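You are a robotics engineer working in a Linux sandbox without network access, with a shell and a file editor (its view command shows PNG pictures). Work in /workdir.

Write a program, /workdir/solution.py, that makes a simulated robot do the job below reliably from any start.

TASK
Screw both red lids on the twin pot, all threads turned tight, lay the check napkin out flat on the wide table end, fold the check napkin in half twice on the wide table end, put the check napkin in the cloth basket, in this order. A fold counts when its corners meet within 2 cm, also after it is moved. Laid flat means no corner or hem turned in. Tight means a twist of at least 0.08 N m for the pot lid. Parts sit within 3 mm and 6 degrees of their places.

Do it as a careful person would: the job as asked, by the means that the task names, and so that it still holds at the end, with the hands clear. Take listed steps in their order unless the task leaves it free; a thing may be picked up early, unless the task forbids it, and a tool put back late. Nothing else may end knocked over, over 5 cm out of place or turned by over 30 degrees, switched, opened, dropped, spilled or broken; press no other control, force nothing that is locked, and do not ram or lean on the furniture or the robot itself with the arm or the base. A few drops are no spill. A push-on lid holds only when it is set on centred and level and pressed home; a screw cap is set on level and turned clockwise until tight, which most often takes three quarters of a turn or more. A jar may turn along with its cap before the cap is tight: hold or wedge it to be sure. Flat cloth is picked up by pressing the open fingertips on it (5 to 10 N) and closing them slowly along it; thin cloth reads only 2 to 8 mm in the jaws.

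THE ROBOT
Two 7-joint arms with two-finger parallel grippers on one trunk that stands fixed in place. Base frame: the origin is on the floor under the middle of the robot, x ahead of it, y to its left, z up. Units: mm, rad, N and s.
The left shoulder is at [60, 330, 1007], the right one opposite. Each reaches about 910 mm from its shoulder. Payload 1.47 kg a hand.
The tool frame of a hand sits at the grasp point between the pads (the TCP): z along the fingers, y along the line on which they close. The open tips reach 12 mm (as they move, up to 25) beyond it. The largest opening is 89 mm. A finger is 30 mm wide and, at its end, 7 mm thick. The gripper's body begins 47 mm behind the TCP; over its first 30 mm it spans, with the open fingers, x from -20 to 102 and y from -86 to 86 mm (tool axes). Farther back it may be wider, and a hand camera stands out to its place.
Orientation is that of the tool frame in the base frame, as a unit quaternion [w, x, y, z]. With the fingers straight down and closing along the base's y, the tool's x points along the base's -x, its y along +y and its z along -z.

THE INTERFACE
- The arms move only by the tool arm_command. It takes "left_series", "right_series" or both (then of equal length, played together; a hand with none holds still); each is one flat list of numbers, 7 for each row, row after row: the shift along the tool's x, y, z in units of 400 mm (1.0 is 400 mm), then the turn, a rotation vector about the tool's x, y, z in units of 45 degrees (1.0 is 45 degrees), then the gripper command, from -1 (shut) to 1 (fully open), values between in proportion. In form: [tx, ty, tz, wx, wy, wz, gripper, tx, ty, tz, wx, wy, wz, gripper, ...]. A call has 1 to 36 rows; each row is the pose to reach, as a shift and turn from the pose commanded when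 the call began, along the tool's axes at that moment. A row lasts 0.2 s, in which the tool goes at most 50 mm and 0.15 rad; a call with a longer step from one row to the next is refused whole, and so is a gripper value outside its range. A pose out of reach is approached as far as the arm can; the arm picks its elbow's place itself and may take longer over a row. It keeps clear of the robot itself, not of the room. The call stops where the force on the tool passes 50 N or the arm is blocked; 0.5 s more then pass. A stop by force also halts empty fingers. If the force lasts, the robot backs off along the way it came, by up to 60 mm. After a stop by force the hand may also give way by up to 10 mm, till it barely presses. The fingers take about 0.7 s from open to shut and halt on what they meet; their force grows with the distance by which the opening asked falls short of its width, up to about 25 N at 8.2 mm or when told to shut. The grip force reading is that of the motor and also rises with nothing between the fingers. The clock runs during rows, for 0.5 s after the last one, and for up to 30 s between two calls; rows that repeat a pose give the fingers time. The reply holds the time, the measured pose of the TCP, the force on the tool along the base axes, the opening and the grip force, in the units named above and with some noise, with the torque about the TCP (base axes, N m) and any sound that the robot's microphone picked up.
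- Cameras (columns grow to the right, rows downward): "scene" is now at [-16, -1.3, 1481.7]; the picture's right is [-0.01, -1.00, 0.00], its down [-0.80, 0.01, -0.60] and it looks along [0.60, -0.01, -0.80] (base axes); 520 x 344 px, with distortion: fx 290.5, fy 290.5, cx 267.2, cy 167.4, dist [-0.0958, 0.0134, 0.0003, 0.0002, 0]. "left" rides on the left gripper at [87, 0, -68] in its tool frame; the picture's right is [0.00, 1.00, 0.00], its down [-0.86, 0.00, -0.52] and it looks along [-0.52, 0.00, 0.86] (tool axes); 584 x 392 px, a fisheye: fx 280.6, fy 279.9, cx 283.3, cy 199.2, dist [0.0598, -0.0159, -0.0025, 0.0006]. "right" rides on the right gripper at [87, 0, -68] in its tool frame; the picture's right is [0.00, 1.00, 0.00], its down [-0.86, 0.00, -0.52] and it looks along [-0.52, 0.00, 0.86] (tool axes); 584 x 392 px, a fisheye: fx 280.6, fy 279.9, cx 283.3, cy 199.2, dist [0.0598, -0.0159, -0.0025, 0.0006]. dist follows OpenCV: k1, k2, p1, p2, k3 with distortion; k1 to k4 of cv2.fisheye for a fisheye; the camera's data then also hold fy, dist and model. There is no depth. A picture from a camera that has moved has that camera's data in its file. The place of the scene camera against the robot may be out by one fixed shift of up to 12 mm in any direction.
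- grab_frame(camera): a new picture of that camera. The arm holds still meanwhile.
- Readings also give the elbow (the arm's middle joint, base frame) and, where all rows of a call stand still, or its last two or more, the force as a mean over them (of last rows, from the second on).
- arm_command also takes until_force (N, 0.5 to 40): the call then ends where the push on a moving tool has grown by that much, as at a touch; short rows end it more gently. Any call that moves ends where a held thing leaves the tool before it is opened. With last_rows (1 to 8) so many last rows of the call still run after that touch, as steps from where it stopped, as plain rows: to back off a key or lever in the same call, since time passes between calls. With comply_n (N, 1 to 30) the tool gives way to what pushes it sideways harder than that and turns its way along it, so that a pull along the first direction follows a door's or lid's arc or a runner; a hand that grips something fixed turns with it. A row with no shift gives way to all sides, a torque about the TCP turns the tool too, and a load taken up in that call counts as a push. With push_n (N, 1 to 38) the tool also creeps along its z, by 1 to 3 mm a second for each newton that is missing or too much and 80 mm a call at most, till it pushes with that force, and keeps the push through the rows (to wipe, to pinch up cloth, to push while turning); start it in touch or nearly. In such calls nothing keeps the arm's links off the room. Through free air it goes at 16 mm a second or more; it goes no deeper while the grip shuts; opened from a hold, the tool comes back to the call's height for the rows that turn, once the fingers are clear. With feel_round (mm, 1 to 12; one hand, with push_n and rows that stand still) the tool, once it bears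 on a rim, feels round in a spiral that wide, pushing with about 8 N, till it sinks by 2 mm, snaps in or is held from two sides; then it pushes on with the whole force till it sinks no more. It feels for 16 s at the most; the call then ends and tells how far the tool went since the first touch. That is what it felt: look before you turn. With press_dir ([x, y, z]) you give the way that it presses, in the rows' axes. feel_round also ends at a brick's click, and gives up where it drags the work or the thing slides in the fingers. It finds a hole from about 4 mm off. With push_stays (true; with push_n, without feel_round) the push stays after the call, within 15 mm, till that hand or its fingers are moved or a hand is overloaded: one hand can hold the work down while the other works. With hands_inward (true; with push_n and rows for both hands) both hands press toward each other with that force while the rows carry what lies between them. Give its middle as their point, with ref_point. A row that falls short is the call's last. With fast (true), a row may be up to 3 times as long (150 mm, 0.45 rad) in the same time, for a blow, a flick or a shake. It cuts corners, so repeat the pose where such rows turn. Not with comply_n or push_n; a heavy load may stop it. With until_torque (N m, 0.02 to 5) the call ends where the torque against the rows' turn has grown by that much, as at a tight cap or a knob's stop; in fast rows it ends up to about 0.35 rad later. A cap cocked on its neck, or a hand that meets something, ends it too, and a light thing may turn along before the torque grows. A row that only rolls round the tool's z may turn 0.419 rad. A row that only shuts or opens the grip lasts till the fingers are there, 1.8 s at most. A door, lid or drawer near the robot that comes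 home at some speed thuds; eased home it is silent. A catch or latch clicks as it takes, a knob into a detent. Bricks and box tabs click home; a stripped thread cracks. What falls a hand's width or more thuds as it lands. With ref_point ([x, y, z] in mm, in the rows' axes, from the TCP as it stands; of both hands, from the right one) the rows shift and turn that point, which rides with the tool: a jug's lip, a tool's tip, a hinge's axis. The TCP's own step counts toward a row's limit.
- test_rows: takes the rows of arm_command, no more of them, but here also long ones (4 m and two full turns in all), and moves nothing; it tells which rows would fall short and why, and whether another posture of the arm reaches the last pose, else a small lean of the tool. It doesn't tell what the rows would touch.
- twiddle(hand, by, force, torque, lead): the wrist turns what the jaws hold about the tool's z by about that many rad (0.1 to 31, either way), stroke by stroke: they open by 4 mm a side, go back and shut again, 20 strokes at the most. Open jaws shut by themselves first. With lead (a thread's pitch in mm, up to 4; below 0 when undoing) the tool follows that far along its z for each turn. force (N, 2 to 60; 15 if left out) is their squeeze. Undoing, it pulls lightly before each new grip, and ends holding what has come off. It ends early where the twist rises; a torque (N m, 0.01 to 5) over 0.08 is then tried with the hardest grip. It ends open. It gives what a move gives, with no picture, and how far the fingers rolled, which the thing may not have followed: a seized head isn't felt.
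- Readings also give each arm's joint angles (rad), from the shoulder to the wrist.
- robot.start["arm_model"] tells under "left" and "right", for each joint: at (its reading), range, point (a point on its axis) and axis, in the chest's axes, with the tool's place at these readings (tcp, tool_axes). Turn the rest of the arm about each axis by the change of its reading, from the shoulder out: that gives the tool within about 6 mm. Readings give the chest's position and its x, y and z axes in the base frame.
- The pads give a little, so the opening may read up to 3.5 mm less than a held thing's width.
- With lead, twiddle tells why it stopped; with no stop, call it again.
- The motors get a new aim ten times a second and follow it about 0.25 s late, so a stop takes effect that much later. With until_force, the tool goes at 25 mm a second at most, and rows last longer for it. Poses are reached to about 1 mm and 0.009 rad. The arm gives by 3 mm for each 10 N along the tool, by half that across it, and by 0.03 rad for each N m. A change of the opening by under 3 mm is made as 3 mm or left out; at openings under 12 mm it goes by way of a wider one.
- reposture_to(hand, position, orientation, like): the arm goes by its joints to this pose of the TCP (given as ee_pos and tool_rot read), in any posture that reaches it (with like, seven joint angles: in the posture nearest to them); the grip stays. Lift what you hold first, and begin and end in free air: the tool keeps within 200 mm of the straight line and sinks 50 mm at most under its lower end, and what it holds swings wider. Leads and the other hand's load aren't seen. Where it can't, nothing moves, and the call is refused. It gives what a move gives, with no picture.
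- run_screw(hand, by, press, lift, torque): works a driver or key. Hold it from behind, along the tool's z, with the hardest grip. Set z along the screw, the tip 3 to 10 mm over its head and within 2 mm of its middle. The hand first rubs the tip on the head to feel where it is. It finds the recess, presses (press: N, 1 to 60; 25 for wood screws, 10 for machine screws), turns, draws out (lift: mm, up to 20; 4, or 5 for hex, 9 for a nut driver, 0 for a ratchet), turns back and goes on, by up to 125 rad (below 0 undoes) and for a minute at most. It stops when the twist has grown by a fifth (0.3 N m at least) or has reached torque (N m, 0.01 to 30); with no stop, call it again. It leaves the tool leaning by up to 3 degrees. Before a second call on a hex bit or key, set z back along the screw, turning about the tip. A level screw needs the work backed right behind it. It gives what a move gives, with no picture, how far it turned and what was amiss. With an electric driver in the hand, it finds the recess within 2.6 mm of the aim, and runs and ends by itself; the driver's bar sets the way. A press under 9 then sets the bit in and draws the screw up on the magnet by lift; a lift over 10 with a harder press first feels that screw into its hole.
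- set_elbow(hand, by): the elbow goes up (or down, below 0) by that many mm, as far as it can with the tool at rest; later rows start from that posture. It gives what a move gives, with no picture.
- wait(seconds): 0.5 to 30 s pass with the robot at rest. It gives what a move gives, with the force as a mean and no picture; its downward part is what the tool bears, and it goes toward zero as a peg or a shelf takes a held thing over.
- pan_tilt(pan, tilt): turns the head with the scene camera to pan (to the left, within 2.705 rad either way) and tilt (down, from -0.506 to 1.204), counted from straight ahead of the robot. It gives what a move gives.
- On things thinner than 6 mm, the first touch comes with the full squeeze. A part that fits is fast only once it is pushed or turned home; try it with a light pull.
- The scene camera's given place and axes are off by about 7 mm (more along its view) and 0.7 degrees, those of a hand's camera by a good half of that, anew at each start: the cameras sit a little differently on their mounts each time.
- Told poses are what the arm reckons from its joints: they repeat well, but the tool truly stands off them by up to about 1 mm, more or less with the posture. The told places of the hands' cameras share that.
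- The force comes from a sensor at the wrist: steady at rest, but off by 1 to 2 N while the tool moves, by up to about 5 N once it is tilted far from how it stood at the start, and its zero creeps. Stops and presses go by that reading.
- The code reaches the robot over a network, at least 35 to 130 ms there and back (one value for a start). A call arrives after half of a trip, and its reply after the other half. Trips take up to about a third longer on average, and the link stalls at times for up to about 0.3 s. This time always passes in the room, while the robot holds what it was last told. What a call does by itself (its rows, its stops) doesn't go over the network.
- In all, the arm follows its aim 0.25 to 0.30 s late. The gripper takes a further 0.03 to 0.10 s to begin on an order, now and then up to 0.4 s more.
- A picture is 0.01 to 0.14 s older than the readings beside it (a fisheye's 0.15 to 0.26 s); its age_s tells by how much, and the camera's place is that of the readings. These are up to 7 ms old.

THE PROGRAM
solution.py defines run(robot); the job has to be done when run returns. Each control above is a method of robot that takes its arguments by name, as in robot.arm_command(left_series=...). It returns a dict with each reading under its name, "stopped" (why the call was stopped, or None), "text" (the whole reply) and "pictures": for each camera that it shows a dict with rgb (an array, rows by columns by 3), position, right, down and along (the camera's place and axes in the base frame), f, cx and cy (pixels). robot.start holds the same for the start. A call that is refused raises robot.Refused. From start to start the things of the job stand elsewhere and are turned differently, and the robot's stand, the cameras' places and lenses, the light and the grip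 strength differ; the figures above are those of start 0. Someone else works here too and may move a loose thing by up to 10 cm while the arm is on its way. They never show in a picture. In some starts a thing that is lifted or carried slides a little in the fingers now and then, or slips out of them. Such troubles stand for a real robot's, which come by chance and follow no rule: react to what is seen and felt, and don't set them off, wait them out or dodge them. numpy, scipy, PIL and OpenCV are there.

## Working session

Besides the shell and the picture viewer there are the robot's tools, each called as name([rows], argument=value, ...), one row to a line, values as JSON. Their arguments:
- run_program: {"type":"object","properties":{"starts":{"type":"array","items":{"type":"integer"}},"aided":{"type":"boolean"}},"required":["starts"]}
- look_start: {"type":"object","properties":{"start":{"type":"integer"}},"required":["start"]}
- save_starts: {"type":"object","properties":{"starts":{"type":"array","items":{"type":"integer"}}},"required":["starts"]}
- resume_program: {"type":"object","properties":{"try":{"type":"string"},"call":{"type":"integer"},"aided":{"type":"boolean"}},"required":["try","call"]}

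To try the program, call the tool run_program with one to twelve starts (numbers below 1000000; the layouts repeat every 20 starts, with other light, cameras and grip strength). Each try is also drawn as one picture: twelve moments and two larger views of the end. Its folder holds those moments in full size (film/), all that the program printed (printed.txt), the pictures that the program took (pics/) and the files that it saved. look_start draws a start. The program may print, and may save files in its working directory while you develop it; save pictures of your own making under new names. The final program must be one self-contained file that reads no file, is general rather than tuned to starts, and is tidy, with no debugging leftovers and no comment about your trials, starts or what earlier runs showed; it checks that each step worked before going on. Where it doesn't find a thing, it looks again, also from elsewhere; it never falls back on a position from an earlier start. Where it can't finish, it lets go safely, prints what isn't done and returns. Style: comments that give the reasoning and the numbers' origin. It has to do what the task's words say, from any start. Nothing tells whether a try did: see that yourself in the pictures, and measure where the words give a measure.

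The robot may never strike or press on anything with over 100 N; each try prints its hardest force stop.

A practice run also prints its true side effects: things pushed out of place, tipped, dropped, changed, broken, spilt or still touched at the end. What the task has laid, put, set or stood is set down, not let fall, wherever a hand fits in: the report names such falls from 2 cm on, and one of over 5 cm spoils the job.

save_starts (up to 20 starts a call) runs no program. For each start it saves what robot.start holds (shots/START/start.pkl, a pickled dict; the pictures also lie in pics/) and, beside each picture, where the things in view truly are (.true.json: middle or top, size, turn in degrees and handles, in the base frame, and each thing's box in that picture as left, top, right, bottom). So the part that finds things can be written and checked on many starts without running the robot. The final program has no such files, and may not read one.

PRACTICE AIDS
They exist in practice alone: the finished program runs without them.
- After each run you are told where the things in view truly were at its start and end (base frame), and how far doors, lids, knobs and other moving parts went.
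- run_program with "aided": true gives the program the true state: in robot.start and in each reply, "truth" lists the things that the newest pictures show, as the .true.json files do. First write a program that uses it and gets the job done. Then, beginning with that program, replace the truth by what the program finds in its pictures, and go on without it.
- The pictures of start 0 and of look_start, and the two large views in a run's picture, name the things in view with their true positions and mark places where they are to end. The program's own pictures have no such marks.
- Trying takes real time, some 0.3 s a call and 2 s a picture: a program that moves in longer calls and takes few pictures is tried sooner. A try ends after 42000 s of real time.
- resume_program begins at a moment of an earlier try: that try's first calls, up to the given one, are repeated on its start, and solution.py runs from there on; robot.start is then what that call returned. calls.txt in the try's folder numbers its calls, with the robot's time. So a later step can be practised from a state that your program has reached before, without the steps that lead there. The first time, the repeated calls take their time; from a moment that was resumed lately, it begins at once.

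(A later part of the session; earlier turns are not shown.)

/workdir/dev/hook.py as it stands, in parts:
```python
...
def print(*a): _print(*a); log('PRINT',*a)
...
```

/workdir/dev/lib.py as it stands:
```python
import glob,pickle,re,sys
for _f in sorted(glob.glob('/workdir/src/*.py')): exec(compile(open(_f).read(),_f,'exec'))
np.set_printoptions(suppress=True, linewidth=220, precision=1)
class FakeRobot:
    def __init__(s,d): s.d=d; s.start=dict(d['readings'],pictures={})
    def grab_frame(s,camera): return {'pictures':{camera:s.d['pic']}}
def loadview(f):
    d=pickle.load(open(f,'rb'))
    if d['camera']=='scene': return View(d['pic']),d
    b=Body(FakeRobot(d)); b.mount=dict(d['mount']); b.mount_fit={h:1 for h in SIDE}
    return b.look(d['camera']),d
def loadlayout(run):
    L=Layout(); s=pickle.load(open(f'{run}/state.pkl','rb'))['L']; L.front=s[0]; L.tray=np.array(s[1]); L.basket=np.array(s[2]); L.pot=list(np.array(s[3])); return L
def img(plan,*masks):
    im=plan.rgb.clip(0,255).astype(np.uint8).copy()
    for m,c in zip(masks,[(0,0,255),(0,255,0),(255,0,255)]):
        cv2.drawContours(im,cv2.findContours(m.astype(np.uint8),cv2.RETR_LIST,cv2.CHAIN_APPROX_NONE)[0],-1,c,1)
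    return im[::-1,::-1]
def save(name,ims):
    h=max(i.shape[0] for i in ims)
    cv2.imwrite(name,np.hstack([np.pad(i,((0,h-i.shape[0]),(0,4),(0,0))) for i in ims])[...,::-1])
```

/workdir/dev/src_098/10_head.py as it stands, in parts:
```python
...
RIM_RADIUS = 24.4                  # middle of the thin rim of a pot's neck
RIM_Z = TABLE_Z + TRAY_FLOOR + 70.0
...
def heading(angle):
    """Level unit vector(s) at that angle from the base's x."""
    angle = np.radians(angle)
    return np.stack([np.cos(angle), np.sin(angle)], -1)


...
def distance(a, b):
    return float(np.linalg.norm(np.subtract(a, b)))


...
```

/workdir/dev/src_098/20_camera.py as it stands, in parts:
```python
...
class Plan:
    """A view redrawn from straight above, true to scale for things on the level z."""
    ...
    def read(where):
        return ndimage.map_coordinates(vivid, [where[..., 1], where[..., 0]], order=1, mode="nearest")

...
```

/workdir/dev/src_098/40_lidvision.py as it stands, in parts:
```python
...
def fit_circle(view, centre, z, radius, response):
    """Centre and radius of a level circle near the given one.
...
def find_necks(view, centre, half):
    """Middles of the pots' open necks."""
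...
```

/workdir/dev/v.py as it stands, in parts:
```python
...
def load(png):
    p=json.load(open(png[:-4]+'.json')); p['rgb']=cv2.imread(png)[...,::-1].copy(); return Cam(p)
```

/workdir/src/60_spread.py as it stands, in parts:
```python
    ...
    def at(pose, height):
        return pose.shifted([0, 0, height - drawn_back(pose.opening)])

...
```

View /workdir/runs/109_start203/pics/006_right.png

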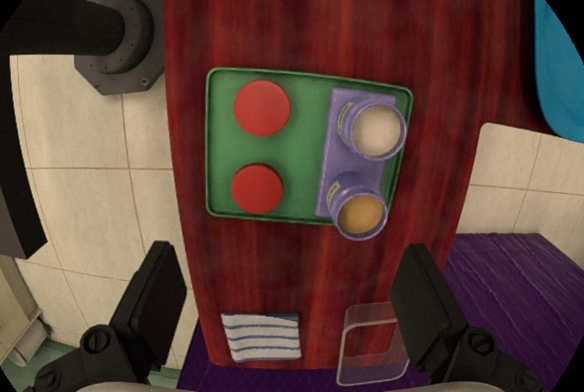

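```bash
cd /workdir; cat src/20_camera.py; cat > dev/nk.py <<'E'
exec(open('/workdir/dev/lib.py').read())
f=sys.argv[1]
v,d=loadview(f)
pots=[t for t in d['readings']['truth'] if 'pot' in str(t.get('name',''))]
print(pots)
E
python3 dev/nk.py runs/109_start203/v005_right.pkl
```

```text
# ---------------------------------------------------------------- cameras

# A hand camera's nominal mount in the tool frame: its place, and its right, down and along.
MOUNT_PLACE = np.array([87.0, 0.0, -68.0])
MOUNT_PITCH = 31.2
MOUNT_AXES = Rotation.from_euler("y", -MOUNT_PITCH, degrees=True).apply([[0, 1, 0], [-1, 0, 0], [0, 0, 1]])


class View:
    """A picture with its lens and the camera's place."""

    def __init__(self, picture, place=None, axes=None):
        self.rgb = picture["rgb"]
        self.place = np.array(picture["position"] if place is None else place, float)
        self.axes = np.array([picture[k] for k in ("right", "down", "along")] if axes is None else axes, float)
        self.focal = np.array([picture["f"], picture.get("fy", picture["f"])])
        self.centre = np.array([picture["cx"], picture["cy"]])
        self.dist = np.array(picture["dist"], float)
        self.fisheye = picture["model"] == "fisheye"
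        # Pixels that show the room. The fisheye goes dark 310 px from its centre.
        rows, columns = np.indices(self.rgb.shape[:2])
        self.clear = (np.hypot(columns - self.centre[0], rows - self.centre[1]) < 310).astype(np.uint8)

    def project(self, points):
        x, y, z = np.moveaxis((np.asarray(points, float) - self.place) @ self.axes.T, -1, 0)
        k = self.dist
        if self.fisheye:
            radius = np.hypot(x, y) + 1e-9
            angle = np.arctan2(radius, z)
            scale = angle * np.polyval([k[3], k[2], k[1], k[0], 1], angle ** 2) / radius
            u, v = x * scale, y * scale
        else:
            x, y = x / np.maximum(z, 1e-3), y / np.maximum(z, 1e-3)
            r2 = x * x + y * y
            scale = np.polyval([k[4], k[1], k[0], 1], r2)
            u = x * scale + 2 * k[2] * x * y + k[3] * (r2 + 2 * x * x)
            v = y * scale + 2 * k[3] * x * y + k[2] * (r2 + 2 * y * y)
        return np.stack([u, v], -1) * self.focal + self.centre

    def sample(self, points):
        """Colours at a 2-D array of points, and whether each of them is in sight."""
        pixels = np.clip(self.project(points), -1e4, 1e4).astype(np.float32)
        rgb = cv2.remap(self.rgb.astype(np.float32), pixels, None, cv2.INTER_LINEAR)
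        return rgb, cv2.remap(self.clear, pixels, None, cv2.INTER_NEAREST) > 0

    def onto(self, points, z):
        """Where the sight lines through these points meet the level z."""
        rays = np.asarray(points, float) - self.place
        return (self.place + rays * (z - self.place[2]) / rays[..., 2:])[..., :2]

    def turned(self, axes):
        """The same view in other axes, given as rows."""
        view = copy(self)
        view.place, view.axes = axes @ self.place, self.axes @ axes.T
        return view


def wall_axes(toward):
    """Up, left and back: in these axes a sheet that hangs across that direction lies level."""
    return np.array([[0, 0, 1], [*across(toward), 0], [*-toward, 0]])


class Plan:
    """A view redrawn from straight above, true to scale for things on the level z."""

    def __init__(self, view, centre, half, z=TABLE_Z + 2, cell=1.0):
        self.view, self.z, self.cell = view, z, cell
        half = np.broadcast_to(half, 2)
        self.origin = np.asarray(centre[:2], float) - half
        self.xy = self.origin + cell * np.moveaxis(np.indices((2 * half / cell).astype(int) + 1), 0, -1)
        self.rgb, self.seen = view.sample(np.dstack([self.xy, np.full(self.xy.shape[:2], z)]))
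        # Log ratios to green depend little on light and shade, and a camera's cast shifts them
        # by under 0.08. (redness, blueness): table (1.0, 0.1), tray (-0.7, -0.4), basket
        # (0.2, -0.4), napkin from white (0, -0.1) to yellow (0.15, -0.9). The 4 tames dark noise.
        logs = np.log(cv2.GaussianBlur(self.rgb, (0, 0), 0.8) + 4)
        self.redness, self.blueness = logs[..., 0] - logs[..., 1], logs[..., 2] - logs[..., 1]

    def index(self, places):
        return (np.asarray(places, float) - self.origin) / self.cell

    def at(self, layer, places):
        """A layer's values at these places; zero off the plan."""
        return ndimage.map_coordinates(layer.astype(np.float32), np.moveaxis(self.index(places), -1, 0), order=1)

    def inside(self, polygon):
        """Mask of the convex hull of these places."""
        mask = np.zeros(self.seen.shape, np.uint8)
        hull = cv2.convexHull(np.round(self.index(polygon)[:, ::-1]).astype(np.int32))
        return cv2.fillConvexPoly(mask, hull, 1) > 0

    def disc(self, diameter):
        size = 2 * int(diameter / self.cell / 2) + 1
        return cv2.getStructuringElement(cv2.MORPH_ELLIPSE, (size, size))

    def opened(self, mask, diameter):
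        return cv2.morphologyEx(mask.astype(np.uint8), cv2.MORPH_OPEN, self.disc(diameter)) > 0

    def closed(self, mask, diameter):
        return cv2.morphologyEx(mask.astype(np.uint8), cv2.MORPH_CLOSE, self.disc(diameter)) > 0

    def grown(self, mask, by):
        return cv2.dilate(mask.astype(np.uint8), self.disc(2 * by)) > 0

    def shrunk(self, mask, by):
        return ~self.grown(~mask, by)

    def mean(self, layer, weight, sigma):
        """A layer's local mean over the masked or weighted cells."""
        total, count = (cv2.GaussianBlur((weight * part).astype(np.float32), (0, 0), sigma / self.cell)
                        for part in (layer, 1))
        return total / (count + 1e-9)

    def area(self, mask):
        return float(mask.sum()) * self.cell ** 2


def best_patch(mask, weight=None):
    """The connected part of a mask that holds the most weight (or area)."""
    labels, count = ndimage.label(mask)
    if not count:
        return mask
    return labels == 1 + np.argmax(ndimage.sum(mask if weight is None else weight, labels, range(1, count + 1)))


def mounted_view(picture, error):
    """A hand camera's view in the tool frame; error is its mount's shift (mm) and turn (rad)."""
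    return View(picture, MOUNT_PLACE + error[:3], Rotation.from_rotvec(error[3:]).apply(MOUNT_AXES))


def finger_outline(opening):
    """Points on the open fingers' silhouette, the edges' directions and a point inside (tool frame).

    The four edges of a finger: its end, the end and the rear side of its pad, and its back."""
    face = opening / 2 + 1.3       # the pad's rounded border lies this far behind its face
    edges = [((15, face + 2, 11), (15, face + 5, 11), 4),
             ((12, face + 0.25, 12), (-10, face + 0.25, 12), 10),
             ((-15, face - 0.15, 8), (-15, face - 0.15, -14), 10),
             ((15, face + 7.5, 10), (15, face + 7.5, -1), 7)]
    rows = [np.array([point, unit(np.subtract(end, start)), (0, face + 2, 0)]) * [1, side, 1]
            for side in (1, -1) for start, end, count in edges for point in np.linspace(start, end, count)]
    return np.moveaxis(np.array(rows), 1, 0)


def find_finger_edges(picture, opening, error, search):
    """Where the fingers' outline shows in a picture: pixels, outward normals and which are good."""
    view = mounted_view(picture, error)
    points, directions, inner = finger_outline(opening)
    pixels = view.project(points)
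    normals = (view.project(points + directions) - pixels)[:, ::-1] * [1, -1]
    normals /= np.linalg.norm(normals, axis=1, keepdims=True)
    normals *= np.sign(((pixels - view.project(inner)) * normals).sum(1))[:, None]
    # The fingers are dark and grey; everything behind them is brighter or more colourful.
    rgb = view.rgb.astype(np.float32)
    vivid = ndimage.gaussian_filter(np.sqrt(2 * rgb.max(2) - rgb.min(2)), 0.7)

    def read(where):
        return ndimage.map_coordinates(vivid, [where[..., 1], where[..., 0]], order=1, mode="nearest")

    shifts = np.moveaxis(np.indices((2 * search + 1,) * 2) - search, 0, -1).reshape(-1, 1, 2)
    for finger in (points[:, 1] > 0, points[:, 1] < 0):
        tried, out = pixels[finger] + shifts, normals[finger]
        score = np.clip(read(tried + 1.5 * out) - read(tried - 1.5 * out), -1, 2)
        score -= 0.15 * np.clip(read(tried - 3 * out) - 8, 0, 9)
        pixels[finger] = tried[score.sum(1).argmax()]
    offsets = np.arange(-3, 3.01, 0.1)
    lines = pixels[:, None] + offsets[:, None] * normals[:, None]
    rise = read(lines + 0.8 * normals[:, None]) ** 2 - read(lines - 0.8 * normals[:, None]) ** 2
    best = rise.argmax(1)
    good = (rise.max(1) > 12) & (best > 0) & (best < len(offsets) - 1)
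    return lines[np.arange(len(best)), best], normals, good


def mount_error(picture, opening):
    """How a hand camera really sits, from its own open fingers, and what share of their outline fits.

    Mounts are off by some 4 mm and 0.4 degrees (the weak priors), too much for a lid on its neck."""
    error, points = np.zeros(6), finger_outline(opening)[0]
    for search in (24, 0):
        pixels, normals, good = find_finger_edges(picture, opening, error, search)

        def misfit(guess):
            gaps = ((mounted_view(picture, guess).project(points) - pixels) * normals).sum(1)
            return np.concatenate([good * gaps, guess[:3] / 4, guess[3:] / 0.005])

        error = least_squares(misfit, error, loss="cauchy", f_scale=0.5 + search / 8,
                              x_scale=[1, 1, 1, 0.005, 0.005, 0.005]).x
    return error, np.mean(good & (np.abs(misfit(error)[:len(good)]) < 0.7))
[{'name': 'twin pot', 'centre': [687.0, -292.0, 759.0], 'size': [148.0, 72.0, 70.0], 'yaw': -94.0, 'tilt': 0, 'foot_top_z': [724.0, 794.0]}, {'name': 'pot lid', 'centre': [585.0, -240.0, 731.0], 'size': [58.0, 58.0, 14.0], 'yaw': -94.0, 'tilt': 0, 'foot_top_z': [724.0, 738.0]}, {'name': 'pot lid', 'centre': [579.0, -330.0, 731.0], 'size': [58.0, 58.0, 14.0], 'yaw': -94.0, 'tilt': 0, 'foot_top_z': [724.0, 738.0]}, {'name': 'pot tray', 'centre': [632.0, -289.0, 726.0], 'size': [170.0, 220.0, 12.0], 'yaw': -94.0, 'tilt': 0, 'foot_top_z': [720.0, 732.0]}]
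```

```bash
cd /workdir; cat > dev/nk.py <<'E'
exec(open('/workdir/dev/lib.py').read())
from multiprocessing import Pool
def one(f):
    try:
        d=pickle.load(open(f,'rb'))
        tr=d['readings'].get('truth') or []
        pot=[t for t in tr if t['name']=='twin pot']
        if not pot: return
        pot=pot[0]
        v,d=loadview(f)
        if v.place[2]<950 or distance(v.place[:2],pot['centre'][:2])>260: return
        lids=[t for t in tr if t['name']=='pot lid' and t['centre'][2]>780]
        if lids: return
        c=np.array(pot['centre'][:2]); necks=[c+s*40*heading(pot['yaw']) for s in (1,-1)]
        plan=Plan(v,c,150,RIM_Z)
        out=[]
        for n in necks:
            try: cc,r=fit_circle(v,n,RIM_Z,RIM_RADIUS,lambda rgb: -ndimage.gaussian_filter1d(rgb[..., 2], 4, axis=1, order=2))
            except Setback: continue
            ring=cc+(RIM_RADIUS-0.5)*heading(np.arange(0,360,15))
            b=plan.at(plan.blueness,ring); r_=plan.at(plan.redness,ring)
            inn=cc+8*heading(np.arange(0,360,45))
            out.append((np.percentile(b,35),np.median(r_),np.median(plan.at(plan.blueness,inn)),np.median(plan.at(plan.redness,inn))))
        found=find_necks(v,c,190)
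        return f,np.array(out),[round(min(distance(x,n) for n in necks),1) for x in found]
    except Exception as e: return f,np.zeros((0,4)),repr(e)
fs=sorted(glob.glob('runs/*/v005_right.pkl')+glob.glob('runs/109_start203/v0*_right.pkl'))
np.set_printoptions(precision=2)
with Pool(8) as p:
    for r in p.map(one,fs):
        if r: print(r[0][5:],r[1].ravel(),r[2])
E
nproc; python3 dev/nk.py
```

```text
2
012_start16/v005_right.pkl [ 0.19 -0.01 -0.41  0.12  0.19 -0.02 -0.06 -0.01] [6.0, 5.3]
012_start2/v005_right.pkl [ 0.2  -0.01 -0.39  0.11  0.16 -0.02 -0.03 -0.02] [1.0, 5.4]
012_start21/v005_right.pkl [ 0.2   0.03 -0.48  0.19  0.19  0.05 -0.11  0.05] [3.4, 3.1]
012_start33/v005_right.pkl [ 0.28 -0.05 -0.39  0.09  0.26 -0.03 -0.04 -0.04] [2.2, 2.5]
012_start5/v005_right.pkl [ 0.17 -0.01 -0.46  0.13  0.17 -0.01 -0.1  -0.01] [4.8, 2.6]
012_start9/v005_right.pkl [ 0.19  0.06 -0.48  0.2   0.16  0.05 -0.11  0.05] [5.8, 3.7]
032_start9/v005_right.pkl [ 0.18  0.08 -0.47  0.19  0.2   0.03 -0.11  0.05] [1.9, 1.6]
033_start101/v005_right.pkl [ 0.25  0.   -0.37  0.1   0.27 -0.05 -0.03 -0.03] [0.7, 1.9]
033_start116/v005_right.pkl [ 0.14  0.08 -0.49  0.18  0.16  0.01 -0.14  0.04] [0.7, 2.2]
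033_start138/v005_right.pkl [ 0.13  0.12 -0.49  0.21  0.16  0.06 -0.13  0.07] [0.5, 3.1]
056_start60/v005_right.pkl [ 0.16  0.09 -0.47  0.19  0.18  0.05 -0.11  0.06] [2.0, 2.4]
056_start61/v005_right.pkl [ 0.17  0.06 -0.45  0.16  0.18  0.01 -0.1   0.03] [0.6, 2.0]
056_start62/v005_right.pkl [ 0.24  0.06 -0.42  0.16  0.24  0.02 -0.05  0.03] [2.2, 3.8]
056_start64/v005_right.pkl [ 0.2   0.08 -0.42  0.18  0.2   0.03 -0.08  0.04] [1.7, 4.0]
056_start66/v005_right.pkl [ 0.19  0.06 -0.43  0.16  0.21  0.02 -0.08  0.03] [0.3, 2.9]
056_start67/v005_right.pkl [ 0.15  0.1  -0.49  0.2   0.17  0.05 -0.14  0.07] [2.0, 4.2]
056_start69/v005_right.pkl [ 0.19  0.06 -0.42  0.15  0.22  0.01 -0.07  0.02] [1.0, 1.7]
056_start71/v005_right.pkl [ 0.25  0.05 -0.37  0.15  0.25  0.01 -0.03  0.02] [1.8, 3.5]
056_start73/v005_right.pkl [ 0.2   0.06 -0.41  0.16  0.23  0.01 -0.06  0.03] [1.0, 2.2]
056_start76/v005_right.pkl [ 0.18  0.05 -0.45  0.18  0.2   0.01 -0.09  0.03] [0.6, 2.4]
090_start80/v005_right.pkl [ 0.17  0.07 -0.41  0.16  0.22  0.02 -0.06  0.03] [1.8, 2.8]
090_start81/v005_right.pkl [ 0.21  0.04 -0.42  0.15  0.22 -0.   -0.07  0.02] [0.7, 2.2]
090_start82/v005_right.pkl [ 0.18  0.05 -0.42  0.14  0.23 -0.02 -0.07  0.  ] [0.3, 2.6]
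090_start83/v005_right.pkl [ 0.14  0.13 -0.49  0.22  0.17  0.08 -0.14  0.09] [0.9, 1.8]
090_start86/v005_right.pkl [ 0.16  0.12 -0.45  0.22  0.19  0.08 -0.09  0.08] [0.7, 2.2]
090_start87/v005_right.pkl [ 0.18  0.05 -0.41  0.14  0.24 -0.   -0.06  0.01] [3.2, 5.2]
090_start89/v005_right.pkl [ 0.2   0.05 -0.45  0.15  0.21  0.01 -0.09  0.02] [2.0, 4.5]
090_start91/v005_right.pkl [ 0.15  0.11 -0.48  0.19  0.16  0.05 -0.12  0.06] [1.7, 4.3]
090_start92/v005_right.pkl [ 0.22  0.09 -0.41  0.17  0.23  0.03 -0.05  0.04] [1.1, 3.6]
090_start93/v005_right.pkl [ 0.2   0.06 -0.43  0.16  0.22  0.02 -0.08  0.03] [0.9, 2.1]
090_start96/v005_right.pkl [ 0.18  0.07 -0.45  0.17  0.2   0.03 -0.1   0.04] [0.6, 2.5]
090_start99/v005_right.pkl [ 0.21  0.05 -0.43  0.15  0.23  0.01 -0.07  0.03] [0.4, 2.6]
096_start162/v005_right.pkl [ 0.24  0.03 -0.37  0.14  0.26 -0.01 -0.03  0.01] [1.5, 3.7]
096_start163/v005_right.pkl [ 0.17  0.06 -0.46  0.15  0.19  0.   -0.1   0.02] [1.4, 1.7]
096_start164/v005_right.pkl [ 0.13  0.07 -0.49  0.18  0.16  0.03 -0.14  0.05] [0.8, 2.5]
096_start165/v005_right.pkl [ 0.17  0.08 -0.43  0.17  0.2   0.02 -0.08  0.04] [0.3, 2.9]
096_start166/v005_right.pkl [ 0.19  0.07 -0.42  0.17  0.22  0.02 -0.07  0.04] [1.6, 2.9]
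096_start167/v005_right.pkl [ 0.16  0.05 -0.47  0.16  0.18  0.01 -0.11  0.03] [0.9, 3.2]
096_start168/v005_right.pkl [ 0.22  0.08 -0.41  0.17  0.21  0.03 -0.06  0.04] [0.5, 3.3]
096_start169/v005_right.pkl [ 0.25  0.03 -0.34  0.12  0.29 -0.03 -0.01 -0.01] [0.8, 2.8]
096_start170/v005_right.pkl [ 0.25  0.02 -0.39  0.13  0.25 -0.02 -0.05 -0.  ] [2.6, 0.2]
096_start171/v005_right.pkl [ 0.14  0.1  -0.5   0.19  0.14  0.06 -0.14  0.06] [0.2, 2.7]
109_start196/v005_right.pkl [ 0.23  0.02 -0.39  0.11  0.22 -0.03 -0.05 -0.02] [1.6, 4.3]
109_start197/v005_right.pkl [ 0.24  0.08 -0.42  0.18  0.24  0.04 -0.06  0.05] [1.6, 3.3]
109_start198/v005_right.pkl [ 0.18  0.06 -0.46  0.17  0.18  0.01 -0.1   0.03] [1.6, 4.2]
109_start199/v005_right.pkl [ 0.13  0.07 -0.48  0.16  0.17  0.02 -0.13  0.03] [0.8, 3.4]
109_start201/v005_right.pkl [ 0.19  0.07 -0.44  0.17  0.21  0.03 -0.09  0.04] [1.4, 1.8]
109_start202/v005_right.pkl [ 0.19  0.05 -0.43  0.16  0.23 -0.   -0.07  0.01] [0.6, 3.4]
109_start203/v005_right.pkl [ 0.1   0.19 -0.56  0.3   0.11  0.14 -0.2   0.16] [2.5, 24.7]
109_start203/v005_right.pkl [ 0.1   0.19 -0.56  0.3   0.11  0.14 -0.2   0.16] [2.5, 24.7]
109_start203/v009_right.pkl [ 0.08  0.19 -0.57  0.29  0.07  0.15 -0.19  0.16] []
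109_start203/v013_right.pkl [ 0.08  0.19 -0.58  0.29  0.08  0.15 -0.19  0.16] []
109_start203/v017_right.pkl [ 0.09  0.19 -0.56  0.29  0.11  0.15 -0.2   0.16] [1.9, 24.3]
109_start203/v021_right.pkl [ 0.1   0.19 -0.57  0.29  0.08  0.15 -0.19  0.16] []
109_start203/v025_right.pkl [ 0.09  0.19 -0.57  0.29  0.07  0.15 -0.2   0.16] []
109_start203/v029_right.pkl [ 0.09  0.19 -0.57  0.3   0.11  0.14 -0.2   0.16] [1.8, 24.6]
109_start203/v033_right.pkl [ 0.09  0.19 -0.57  0.3   0.08  0.15 -0.2   0.16] []
109_start207/v005_right.pkl [ 0.18  0.09 -0.45  0.19  0.19  0.04 -0.1   0.06] [1.7, 3.5]
109_start209/v005_right.pkl [ 0.17  0.1  -0.46  0.2   0.2   0.05 -0.1   0.06] [1.4, 2.3]
```

```bash
cd /workdir; cat src/10_head.py src/30_body.py
```

```text
"""Screw the lids on the twin pot, then spread, fold and put away the check napkin.

Lengths are mm, angles degrees unless named otherwise; places are in the base frame.
"""
from contextlib import suppress
from copy import copy
from dataclasses import dataclass, replace
from itertools import combinations, product

import cv2
import numpy as np
from scipy import ndimage
from scipy.optimize import least_squares
from scipy.spatial.transform import Rotation

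# Sizes of the furniture and the things, as measured. Their places are always looked for.
TABLE_Z = 720.0                    # height of the table top
TABLE_DEPTH = 360.0                # of the wide table end, front to back
TRAY_FLOOR, TRAY_HEIGHT = 4.0, 12.0
LID_RADIUS, LID_HEIGHT = 29.0, 14.0
RIM_RADIUS = 24.4                  # middle of the thin rim of a pot's neck
RIM_Z = TABLE_Z + TRAY_FLOOR + 70.0
NECK_SPACING = 82.0
BASKET_SIZE, BASKET_HEIGHT, BASKET_FLOOR = np.array([260.0, 200.0]), 35.0, 4.0
LONG, SHORT = 410.0, 273.0         # the napkin's hems
CHECK = 30.3                       # its pattern's period
MIDDLE_OFF_WHITE = 6.1             # from the middle of a white stripe to the napkin's
DIAGONAL = float(np.hypot(LONG, SHORT))

# The robot.
SIDE = {"left": 1, "right": -1}    # sign of y on that hand's side
OTHER = {"left": "right", "right": "left"}
OPEN = 89.0
TIP = 25.0                         # shut fingertips lie this far past the TCP
FINGER_WIDTH, FINGER_THICKNESS = 30.0, 7.0


class Setback(Exception):
    """A step did not work; the caller looks again and retries."""


def unit(vector):
    vector = np.asarray(vector, float)
    return vector / np.linalg.norm(vector)


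def heading(angle):
    """Level unit vector(s) at that angle from the base's x."""
    angle = np.radians(angle)
    return np.stack([np.cos(angle), np.sin(angle)], -1)


def bearing(vector):
    return float(np.degrees(np.arctan2(vector[1], vector[0])))


def across(vector):
    """The level vector a quarter turn to the left."""
    return np.array([-vector[1], vector[0]])


def distance(a, b):
    return float(np.linalg.norm(np.subtract(a, b)))


def above(place, height):
    """The point that high over the table top."""
    return np.array([place[0], place[1], TABLE_Z + height])


# ---------------------------------------------------------------- the arms

FINGERS_DOWN = Rotation.from_euler("y", 180, degrees=True)
ROW_SHIFT, ROW_TURN, ROW_ROLL, CALL_ROWS = 45.0, 7.8, 22.0, 36    # a little under the interface's limits
WRIST_BEHIND, WRIST_ASIDE = 247.0, 76.0    # the wrist's centre from the TCP, by the arm model
WRIST_REACH = 625.0                        # the straight arm has 649; the rest keeps the elbow bent


@dataclass(frozen=True)
class Pose:
    """Where a hand's fingertips are, and how it is turned and opened.

    At yaw 180 the jaws close along y and the camera is on the far side; the last joint allows
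    about 175 degrees either way of the arm's bearing plus 180, so yaw isn't wrapped. lean is a
    level vector: how many degrees the fingers point that way off straight down."""
    tip: np.ndarray
    yaw: float = 180.0
    lean: tuple = (0.0, 0.0)
    opening: float = 0.0

    @property
    def rotation(self):
        swing = Rotation.from_rotvec([self.lean[1], -self.lean[0], 0], degrees=True)
        return swing * Rotation.from_euler("z", self.yaw, degrees=True) * FINGERS_DOWN

    @property
    def tcp(self):
        return self.tip - self.rotation.apply([0, 0, TIP])

    def shifted(self, by):
        return replace(self, tip=self.tip + by)

    def toward(self, goal, share):
        def mix(a, b):
            return np.add(a, share * np.subtract(b, a))
        return Pose(mix(self.tip, goal.tip), float(mix(self.yaw, goal.yaw)), mix(self.lean, goal.lean),
                    float(mix(self.opening, goal.opening)))


def drawn_back(opening):
    """By how much open fingertips fall short of TIP: they swing on links of 55 mm."""
    return 55 - np.sqrt(55 ** 2 - (opening / 2 - 9) ** 2)


def shoulder(hand):
    return np.array([60.0, 330.0 * SIDE[hand], 1007.0])


def parked(hand):
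    """To the side, out of the other hand's and the head's way."""
    return Pose(above((350, 440 * SIDE[hand]), 240), opening=OPEN)


def arm_bearing(hand, place):
    return bearing(np.subtract(place[:2], shoulder(hand)[:2]))


def within_reach(hand, pose):
    along = pose.rotation.apply([0, 0, 1])
    offset = pose.tcp - WRIST_BEHIND * along - shoulder(hand)
    aside = np.linalg.norm(np.cross(offset, along)) - WRIST_ASIDE
    return np.hypot(offset @ along, aside) <= WRIST_REACH


def leaning(hand, pose, direction=None):
    """The pose, leant along direction (else away from the shoulder) just enough to be reached."""
    direction = heading(arm_bearing(hand, pose.tip)) if direction is None else np.asarray(direction)
    for extra in range(0, 66, 2):
        leant = replace(pose, lean=np.add(pose.lean, extra * direction))
        if within_reach(hand, leant):
            return leant
    raise Setback("out of the arm's reach")


def jaw_yaw(closing, near):
    """Of the yaws at which the jaws close along that level vector, the one next to near."""
    yaw = bearing(closing) - 90
    return yaw + 180 * round((near - yaw) / 180)


class Body:
    """The robot in terms of fingertip poses, with its latest readings."""

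    def __init__(self, robot):
        self.robot = robot
        self.readings = dict(robot.start)
        self.asked = {hand: min(self.opening(hand), OPEN) for hand in SIDE}
        self.mount = {hand: np.zeros(6) for hand in SIDE}
        self.mount_fit = {hand: 0.0 for hand in SIDE}
        for hand in SIDE:
            if hand in robot.start["pictures"]:
                self.calibrate(hand, robot.start["pictures"][hand])

    def opening(self, hand):
        return self.readings[hand + "_opening"]

    def force(self, hand):
        return np.array(self.readings[hand + "_ft_force"])

    def twist(self, hand):
        """Torque that resists a clockwise turn about the vertical, N m."""
        return self.readings[hand + "_ft_torque"][2]

    def pose(self, hand):
        w, *xyz = self.readings[hand + "_tool_rot"]
        rotation = Rotation.from_quat([*xyz, w])
        along = rotation.apply([0, 0, 1])
        level = max(np.hypot(*along[:2]), 1e-9)
        lean = along[:2] / level * np.degrees(np.arctan2(level, -along[2]))
        tip = np.array(self.readings[hand + "_ee_pos"]) + TIP * along
        yaw = np.degrees((Pose(tip, 0.0, lean).rotation.inv() * rotation).as_rotvec() @ [0, 0, -1])
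        # The last joint tells which full turn the yaw is in.
        rough = arm_bearing(hand, tip) + 180 + SIDE[hand] * np.degrees(self.readings[hand + "_joint angles"][6])
        return Pose(tip, yaw + 360 * round((rough - yaw) / 360), lean, self.asked[hand])

    def move(self, paths, step=ROW_SHIFT, rows=1, rest=0, **options):
        """Take each hand through its list of poses, in step with the other.

        A leg has at least rows rows of at most step mm; rest rows then stand still. Returns whether
        a stop asked for in options came; any other stop is a Setback."""
        last = {hand: self.pose(hand) for hand in paths}
        series = {hand: [] for hand in paths}
        for leg in zip(*paths.values()):
            goals = dict(zip(paths, leg))
            count = max(rows, *(self.rows_needed(last[hand], goals[hand], step) for hand in paths))
            for hand in paths:
                series[hand] += [last[hand].toward(goals[hand], (i + 1) / count) for i in range(count)]
            last = goals
        for hand in paths:
            series[hand] += [last[hand]] * rest
        for first in range(0, len(next(iter(series.values()))), CALL_ROWS):
            parts = {hand: poses[first:first + CALL_ROWS] for hand, poses in series.items()}
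            stopped = self.send(parts, options)
            if stopped and "asked" in stopped:
                return True
            if stopped:
                raise Setback(stopped)
        return False

    @staticmethod
    def rows_needed(start, goal, step):
        shift, tilt = distance(start.tip, goal.tip), distance(start.lean, goal.lean)
        only_rolls = shift == 0 and tilt == 0
        turn = (abs(goal.yaw - start.yaw) + tilt) / (ROW_ROLL if only_rolls else ROW_TURN)
        return int(np.ceil(max(shift / step, turn)))

    def send(self, series, options):
        """One call of arm_command, its rows counted from where the tools stand."""
        arguments = {}
        for hand, poses in series.items():
            start = self.pose(hand)
            back = start.rotation.inv()
            rows = [[*back.apply(pose.tcp - start.tcp) / 400, *(back * pose.rotation).as_rotvec() / (np.pi / 4),
                     np.clip(2 * pose.opening / OPEN - 1, -1, 1)] for pose in poses]
            arguments[hand + "_series"] = np.round(rows, 6).ravel().tolist()
        try:
            reply = self.robot.arm_command(**arguments, **options)
        except self.robot.Refused as refusal:
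            raise Setback(str(refusal)) from refusal
        self.readings.update(reply)
        self.asked.update({hand: poses[-1].opening for hand, poses in series.items()})
        if "out of reach" in reply["text"] and not reply["stopped"] and any(
                distance(self.pose(hand).tip, poses[-1].tip) > 12 for hand, poses in series.items()):
            for hand in series:
                self.straighten(hand)
            return "the arm fell short"
        return reply["stopped"]

    def go(self, hand, *poses, **how):
        return self.move({hand: poses}, **how)

    def grip(self, hands, opening, **how):
        """Change the opening where the hands stand."""
        self.move({hand: [replace(self.pose(hand), opening=opening)] for hand in hands}, **how)

    def way_to(self, hand, goal):
        """Straight up from the table first, then on to the goal."""
        pose = self.pose(hand)
        return [leaning(hand, replace(pose, tip=above(pose.tip, max(pose.tip[2] - TABLE_Z, 110)))), goal]

    def park(self, *hands):
        paths = {hand: self.way_to(hand, parked(hand)) for hand in hands
                 if distance(self.pose(hand).tip, parked(hand).tip) > 20 or self.opening(hand) < OPEN - 2}
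        if paths:
            self.move(paths)
        for hand in hands:
            self.straighten(hand)

    def reposture(self, hand, pose, like):
        """Go to a pose in free air by the joints, in the posture nearest to like; if refused, stay."""
        with suppress(self.robot.Refused):
            self.readings.update(self.robot.reposture_to(
                hand=hand, position=pose.tcp.tolist(), orientation=np.roll(pose.rotation.as_quat(), 1).tolist(),
                like=[float(angle) for angle in like]))

    def straighten(self, hand, limit=0.7):
        """Bring the elbow back over the line from shoulder to hand.

        Row by row the elbow wanders sideways, till the first joint would meet its end."""
        joints, pose = self.readings[hand + "_joint angles"], self.pose(hand)
        if abs(joints[2]) > limit:
            turn = arm_bearing(hand, pose.tip)
            first, last = SIDE[hand] * np.radians([-turn, pose.yaw - turn - 180])
            self.reposture(hand, pose, [first, 0.2, 0.0, joints[3], 0.0, 1.2, last])

    def picture(self, camera):
        return self.robot.grab_frame(camera=camera)["pictures"][camera]

    def calibrate(self, hand, picture):
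        """Keep the best fit of the camera's mount; a finger before a dark ground fits badly."""
        if self.mount_fit[hand] < 0.9 and self.opening(hand) > OPEN - 2:
            error, fit = mount_error(picture, self.opening(hand))
            if fit > max(self.mount_fit[hand], 0.5):
                self.mount[hand], self.mount_fit[hand] = error, fit

    def look(self, hand):
        """The hand camera's view, placed by the calibrated mount, with the fingers masked out."""
        picture = self.picture(hand)
        self.calibrate(hand, picture)
        local = mounted_view(picture, self.mount[hand])
        tool = View(picture).axes.T @ MOUNT_AXES
        view = View(picture, self.readings[hand + "_ee_pos"] + tool @ local.place, local.axes @ tool.T)
        half = self.opening(hand) / 2
        end = TIP + 1 - drawn_back(2 * half)
        for side in (1, -1):
            corners = [(x, side * (half + y), z) for x in (-18, 18)
                       for y, z in ((-1, end), (11, end), (17, end - 16), (-1, -45), (50, -45))]
            cv2.fillConvexPoly(view.clear, cv2.convexHull(local.project(corners).astype(np.int32)), 0)
        return view

    def viewpoint(self, hand, target, height, yaw=180.0, lean=0.0):
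        """A pose whose camera is that high over the target and has it in the picture's clear part.

        The fingers hide what lies over 11 degrees below the optical axis, so the target goes 12 above."""
        for extra in range(0, 60, 4):
            pose = Pose(np.zeros(3), yaw, lean * -heading(yaw) + extra * heading(arm_bearing(hand, target)), OPEN)
            sight = pose.rotation.apply(Rotation.from_euler("y", 12 - MOUNT_PITCH, degrees=True).apply([0, 0, 1]))
            camera = target + sight * height / sight[2]
            pose = pose.shifted(camera - pose.tcp - pose.rotation.apply(MOUNT_PLACE))
            if within_reach(hand, pose):
                return pose
        raise Setback("no viewpoint within reach")

    def look_at(self, hand, target, height, yaw=180.0, lean=0.0, alone=False):
        """A view of the target from a viewpoint; if alone, the other hand parks meanwhile."""
        paths = {hand: self.way_to(hand, self.viewpoint(hand, target, height, yaw, lean))}
        if alone:
            paths[OTHER[hand]] = self.way_to(OTHER[hand], parked(OTHER[hand]))
        # Two rows of rest: the arm lags 0.3 s and the picture another 0.25 s.
        self.move(paths, rest=2)
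        view = self.look(hand)
        for moved in paths:
            self.straighten(moved)
        return view
```

```bash
cd /workdir; cat src/70_fold.py src/80_basket.py src/90_main.py
```

```text
# ---------------------------------------------------------------- folding

# A pinch raises a crest. Pinched at both ends of its middle line and lifted, the napkin hangs
# doubled with its corners level, and drawn out along the table it lies folded.

DRAG = 60.0          # a lay is this much longer than what hangs
# The second fold's pinches lie this far in from the hems and from the first crest, which leaves
# 106 mm between the hands. Their bodies clear each other if the near one leans 10 degrees more.
FAR_IN, NEAR_IN = 12.0, 20.0
FAR_LEAN, NEAR_LEAN = 14.0, 24.0
TWO_PLY = 2.25       # the jaws read up to this on a pleat of one layer, and up to 4.6 on one of two


def measure(body, near, floor=0.0):
    """The corners of the folded napkin near that place, seen from as nearly overhead as can be."""
    return mean_corners(two_views(body, near, 380, 16, floor))


def lean_needed(*poses):
    """How far ahead hands must lean to reach all of these poses, each a dict by hand."""
    for extra in range(0, 60, 2):
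        if all(within_reach(hand, leant(pose, extra)) for pair in poses for hand, pose in pair.items()):
            return extra
    return np.inf


def leant(pose, extra):
    return replace(pose, lean=np.add(pose.lean, extra * AHEAD))


def in_step(poses):
    """The poses, all leant ahead as far as the farthest needs, so that the hands keep their distance."""
    extra = lean_needed(poses)
    if extra == np.inf:
        raise Setback("out of the arms' reach")
    return {hand: leant(pose, extra) for hand, pose in poses.items()}


def follow(body, legs, **how):
    legs = [in_step(leg) for leg in legs]
    body.move({hand: [leg[hand] for leg in legs] for hand in legs[0]}, **how)


def carry(body, grips, stations, **how):
    """Take the hands from their grips through stations of (level shift, height, further lean)."""
    follow(body, [{hand: Pose(above(pose.tip[:2] + shift, height), pose.yaw, np.add(pose.lean, lean))
                   for hand, pose in grips.items()} for shift, height, lean in stations], **how)
    check_held(body, *grips)


def press_crest(body, hands, floor, onward):
    """Let go of the standing crest, and press it over onward with the shut fingers.

    While it stands the layers go round a bend, which leaves each 5 mm shorter than the one above."""
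    body.grip(hands, 15)
    poses = {hand: body.pose(hand) for hand in hands}
    follow(body, [{hand: pose.shifted(pose.rotation.apply([0, 0, -26])) for hand, pose in poses.items()}], step=9)
    for ahead, height, step in ((-14, 30, 9), (14, 3, 6), (14, 80, 25)):
        follow(body, [{hand: Pose(above(pose.tip[:2] + ahead * onward, floor + height), pose.yaw, pose.lean)
                       for hand, pose in poses.items()}], step=step)


def lay_doubled(body, grips, length, start, direction, lean):
    """Lift the crest till the halves of that length of cloth hang, shift it by start and lay it out that way."""
    depth, raised = (length - PINCH) / 2, max(pose.tip[2] for pose in grips.values()) - TABLE_Z
    carry(body, grips, [(0, raised + depth + 28, 0), (start, raised + depth + 24, 0)], step=25, rest=2)
    # Hems that land steeply buckle and tuck under, so they graze the table at 1 in 2 and bend back.
    # In the end they slide, which draws all layers taut.
    carry(body, grips, [(start + share * (depth + DRAG) * direction, raised + height, -share ** 2 * lean * direction)
                        for share, height in ((0.22, depth - 10), (0.43, depth - 42), (0.85, depth / 5), (1, 6 + lean / 5))],
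          step=16)
    press_crest(body, grips, raised, direction)


def fold_lengthwise(body, layout, corners):
    """Fold the flat napkin into a strip that lies along the table's front edge."""
    near_left, near_right, far_right, far_left = corners
    ends = {"left": (near_left + far_left) / 2, "right": (near_right + far_right) / 2}
    along = lengthwise(corners)
    grips = {hand: pinch_pose(layout, hand, end - 22 * SIDE[hand] * along, across(along))
             for hand, end in ends.items()}
    pinch(body, grips)
    start = (layout.front + NEAR_HEM + SHORT / 2 + DRAG - corners[:, 0].mean()) * AHEAD
    lay_doubled(body, grips, SHORT, start, across(along), 15)


def plan_crosswise(layout, hems, crest, along):
    """The grips for the second fold and the y at which its lay starts, with the least lean that reaches.

    The hands stand one behind the other, their cameras turned outward. The near one leans out of
    the far one's way; the arms aren't mirror images, so the left one has to lean more."""
    def grips(far, extra, shift=0.0, height=0.0):
        rows = ((far, hems - FAR_IN * outward, 0, FAR_LEAN + extra),
                (OTHER[far], crest + NEAR_IN * outward, 180 * SIDE[far], NEAR_LEAN + extra + 7 * (far == "right")))
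        return {hand: Pose(above(place + shift * LEFTWARD, height + FINGER_WIDTH / 2 * np.sin(np.radians(tilt))),
                           jaw_yaw(along, 180) + turn, tilt * outward, PINCH) for hand, place, turn, tilt in rows}

    # The lay is 250 long, the crest falls 25 onward, and fingers that take it need 45 to the basket.
    outward, middle, options = -across(along), layout.spot(0)[1], []
    for far in SIDE:
        for start in np.arange(middle + layout.gap / 2 - 320, middle - layout.gap / 2 + 15, -10):
            extra = lean_needed(*(grips(far, 0, y - hems[1], height)
                                  for y, height in ((hems[1], 215), (start, 215), (start + 250, 6))))
            # Among equals, the arms stay farthest apart where the lay is centred a little to the far hand's side.
            options.append((extra + 10 * (far == "right") + abs(start + 125 - 75 * SIDE[far]) / 100, far, extra, start))
    _, far, extra, start = min(options, default=(0, "", np.inf, 0))
    if extra > 20:
        raise Setback("no room or reach for the second fold")
    return grips(far, extra), start


def fold_crosswise(body, layout, corners):
    """Fold the strip in half.

    A light, flat pinch takes the upper layer alone. The leaning fingers bear on their heels,
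    and pressed hard these drive the lower layer too."""
    near_left, near_right, far_right, far_left = corners
    along, hems, crest = lengthwise(corners), (far_left + far_right) / 2, (near_left + near_right) / 2
    grips, start = plan_crosswise(layout, hems, crest, along)
    body.move({hand: [leaning(hand, pose.shifted([0, 150 * SIDE[hand], 130]))] for hand, pose in grips.items()})
    for hand in SIDE:
        body.straighten(hand, 0.2)    # or the forearms may meet
    body.move({hand: [leaning(hand, pose.shifted([0, 0, height])) for height in (100, 45)] for hand, pose in grips.items()}, rest=2)
    # Each degree by which the grips' line is askew parts the corners by 6 mm, so each hand
    # centres itself on the checks under it.
    for (hand, pose), outward, depth in zip(grips.items(), (-across(along), across(along)), (FAR_IN, NEAR_IN)):
        strip, place = Napkin(Plan(body.look(hand), pose.tip, 90)), pose.tip[:2]
        grips[hand] = pose.shifted([*strip.to_middle(place, along) * along + (strip.to_edge(place, outward) - depth) * outward, 0])
    pinch(body, grips, force=16)
    if body.opening(next(iter(grips))) <= TWO_PLY:
        raise Setback("the far hand holds the upper layer only")
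    lay_doubled(body, grips, LONG, (start - hems[1]) * LEFTWARD, along, 0)
    part_hands(body, *SIDE)


# A fold's outline is as much too large as its layers lie askew. With the corners met, the round
# crests make it this large:
STRIP_WIDTH, PACKET_LENGTH = SHORT / 2 + 2, LONG / 2 + 6


def strip_error(corners):
    """How far apart the corners lie after the first fold, whose crest is the near side."""
    near, right, far, left = side_lengths(corners)
    return float(np.hypot(2 * (max(left, right) - STRIP_WIDTH), far - near - 6))


def packet_error(corners):
    """How far apart the corners lie after the second fold, whose crest is the left side."""
    near, right, far, left = side_lengths(corners)
    return float(np.hypot(2 * (far - PACKET_LENGTH), 1.4 * (right - STRIP_WIDTH)))


# ---------------------------------------------------------------- the basket

BASKET_WALL = 7.0    # from the outside of the basket's rim to the inside of its flared wall, half way up
NOSE = 24.0          # opening for the bite on a folded napkin's crest


def find_basket(body, layout):
    """The basket's middle and its long axis, pointing left, from its rim seen from above."""
    guess = layout.basket.mean(0)
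    view = body.look_at("left", above(guess, BASKET_HEIGHT), 330, lean=15, alone=True)
    plan = without_floor(Plan(view, guess, (190, 280), TABLE_Z + BASKET_HEIGHT))
    tan = best_patch(plan.opened(ndimage.binary_fill_holes(basket_cells(plan)), 40))
    if plan.area(tan) < 0.8 * BASKET_SIZE.prod():
        raise Setback("the basket is not in full view")
    box = cv2.boxPoints(cv2.minAreaRect(plan.xy[tan].astype(np.float32))).astype(float)
    axis = unit(max(box[1] - box[0], box[2] - box[1], key=np.linalg.norm))
    return box.mean(0), axis * np.sign(axis[1])


def shove(body, hand, wall, by, height):
    """Push the wall at that place by so much along y, with two fingers side by side so that it turns square."""
    onward = np.sign(by) * LEFTWARD
    touching = wall - FINGER_WIDTH / 2 * onward
    touch_down(body, {hand: leaning(hand, Pose(above(touching - 25 * onward, height - 6), 270, opening=50))})
    pose = body.pose(hand)
    body.go(hand, replace(pose, tip=np.array([*touching + by * LEFTWARD, pose.tip[2]])), step=6)
    body.go(hand, *(leaning(hand, body.pose(hand).shifted([*-10 * onward, rise])) for rise in (0, 90)), step=25)


def make_room(body, layout):
    """Move the basket and the tray apart if the gap is too narrow for the napkin and the fingers at its hems.

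    Each may end 50 mm out of place, and the pot may have crept 11 on its tray already."""
    lacking = LONG + 70 - layout.gap
    if lacking > 8:
        middle, _ = find_basket(body, layout)
        shove(body, "left", middle + (BASKET_SIZE[0] / 2 - BASKET_WALL) * LEFTWARD, min(lacking, 38), 16)
        body.park("left")
    if lacking > 38 + 8:
        edge = np.array([(layout.tray[:, 0].min() + layout.tray[:, 0].max()) / 2, layout.tray[:, 1].max()])
        shove(body, "right", edge, -min(lacking - 38, 28), 4)


def take_crest(body, layout, corners):
    """Pinch the very nose of the second crest; a wider bite would draw the top layer along.

    The hand gives way to the hind finger as it closes. A bite that misses shifts nothing."""
    onward, crest = lengthwise(corners), corners[[0, 3]].mean(0)
    for past in (1, -3, -7):    # where the leading pad comes down, counted from the outline
        grip = pinch_pose(layout, "left", crest + (past - NOSE / 2) * onward, onward, NOSE, yaw=180)
        touch_down(body, {"left": grip.shifted([0, 0, 4])})
        pose = body.pose("left")
        with suppress(Setback):
            body.go("left", pose, replace(pose.shifted([*-NOSE / 4 * onward, 0]), opening=0), rows=6, push_n=2)
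            body.go("left", body.pose("left").shifted([*12 * onward, 14]), rows=3)
            check_held(body, "left")
            return body.pose("left")
        body.grip(["left"], NOSE)
    raise Setback("the folded napkin's crest can't be taken")


def put_in_basket(body, layout, corners):
    """Draw the folded napkin by its crest over the rim into the basket, and return the basket's middle.

    Kept low, the layers lie on each other all the way; hanging free, they would slip apart."""
    middle, axis = find_basket(body, layout)
    grip = take_crest(body, layout, corners)
    # The path runs a little near the robot, which keeps the four loose corners off the far wall.
    wall = middle - (BASKET_SIZE[0] / 2 - 4) * axis + 8 * across(axis) - grip.tip[:2]
    carry(body, {"left": Pose(grip.tip, jaw_yaw(axis, 180))},
          [(wall + travel * axis, height, 0) for travel, height in ((-30, 50), (90, 50), (185, 30), (219, 12))],
          step=16, rest=2)
    body.grip(["left"], 20)
    body.go("left", leaning("left", body.pose("left").shifted([0, 0, 70]), AHEAD), step=15)
    return middle


# ---------------------------------------------------------------- the job

ROUNDS = 6
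# The task allows 20 mm between the corners; the rest is for what the pictures don't tell.
STRIP_LIMIT, PACKET_LIMIT = 15.0, 13.0


def find_layout(body):
    """The table as the head sees it, else as a hand does. The head ends looking at the table."""
    layout = Layout()
    body.park(*SIDE)
    body.robot.pan_tilt(pan=0.0, tilt=0.92)
    for camera in ("scene", *SIDE):
        with suppress(Setback):
            view = (View(body.picture(camera)) if camera == "scene"
                    else body.look_at(camera, above((600, 0), 0), 480, lean=24, alone=True))
            layout.survey(view, (620, 0), (380, 850))
            return layout
    raise Setback("the table with the tray and the basket is not in view")


def require(what, error, limit):
    if error > limit:
        raise Setback(f"{what} the corners lie some {error:.0f} mm apart")


def stow_napkin(body, layout, slack):
    """One round from spreading to the basket, with every result measured."""
    fold_lengthwise(body, layout, spread(body, layout))
    strip = measure(body, layout.spot(NEAR_HEM + SHORT / 4))
    require("after the first fold", strip_error(strip), STRIP_LIMIT + slack)
    fold_crosswise(body, layout, strip)
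    packet = measure(body, layout.spot(NEAR_HEM + SHORT / 4, 70))
    require("after the second fold", packet_error(packet), PACKET_LIMIT + slack)
    packet = measure(body, put_in_basket(body, layout, packet), BASKET_FLOOR + 2)
    if min(depth_in(layout.basket, corner) for corner in packet) < -5:
        raise Setback("the napkin doesn't lie inside the basket")
    require("in the basket", packet_error(packet), PACKET_LIMIT + 3 + slack)


def do_napkin(body, layout):
    overview(body, layout)
    make_room(body, layout)
    for done in range(ROUNDS):
        try:
            # Each round is a little less strict, since a near miss is likelier to count than not.
            return stow_napkin(body, layout, slack=1.5 * done)
        except Setback as setback:
            recover(body, layout, setback)
    raise Setback("no round came out right")


def run(robot):
    body, undone = Body(robot), ["screwing the lids on", "folding the napkin into the basket"]
    try:
        layout = find_layout(body)
        for step in (screw_lids, do_napkin):
            step(body, layout)
            undone.pop(0)
        print("done")
    except Setback as setback:
        print(f"not done: {'; '.join(undone)} ({setback})")
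    with suppress(Setback):
        body.park(*SIDE)
```

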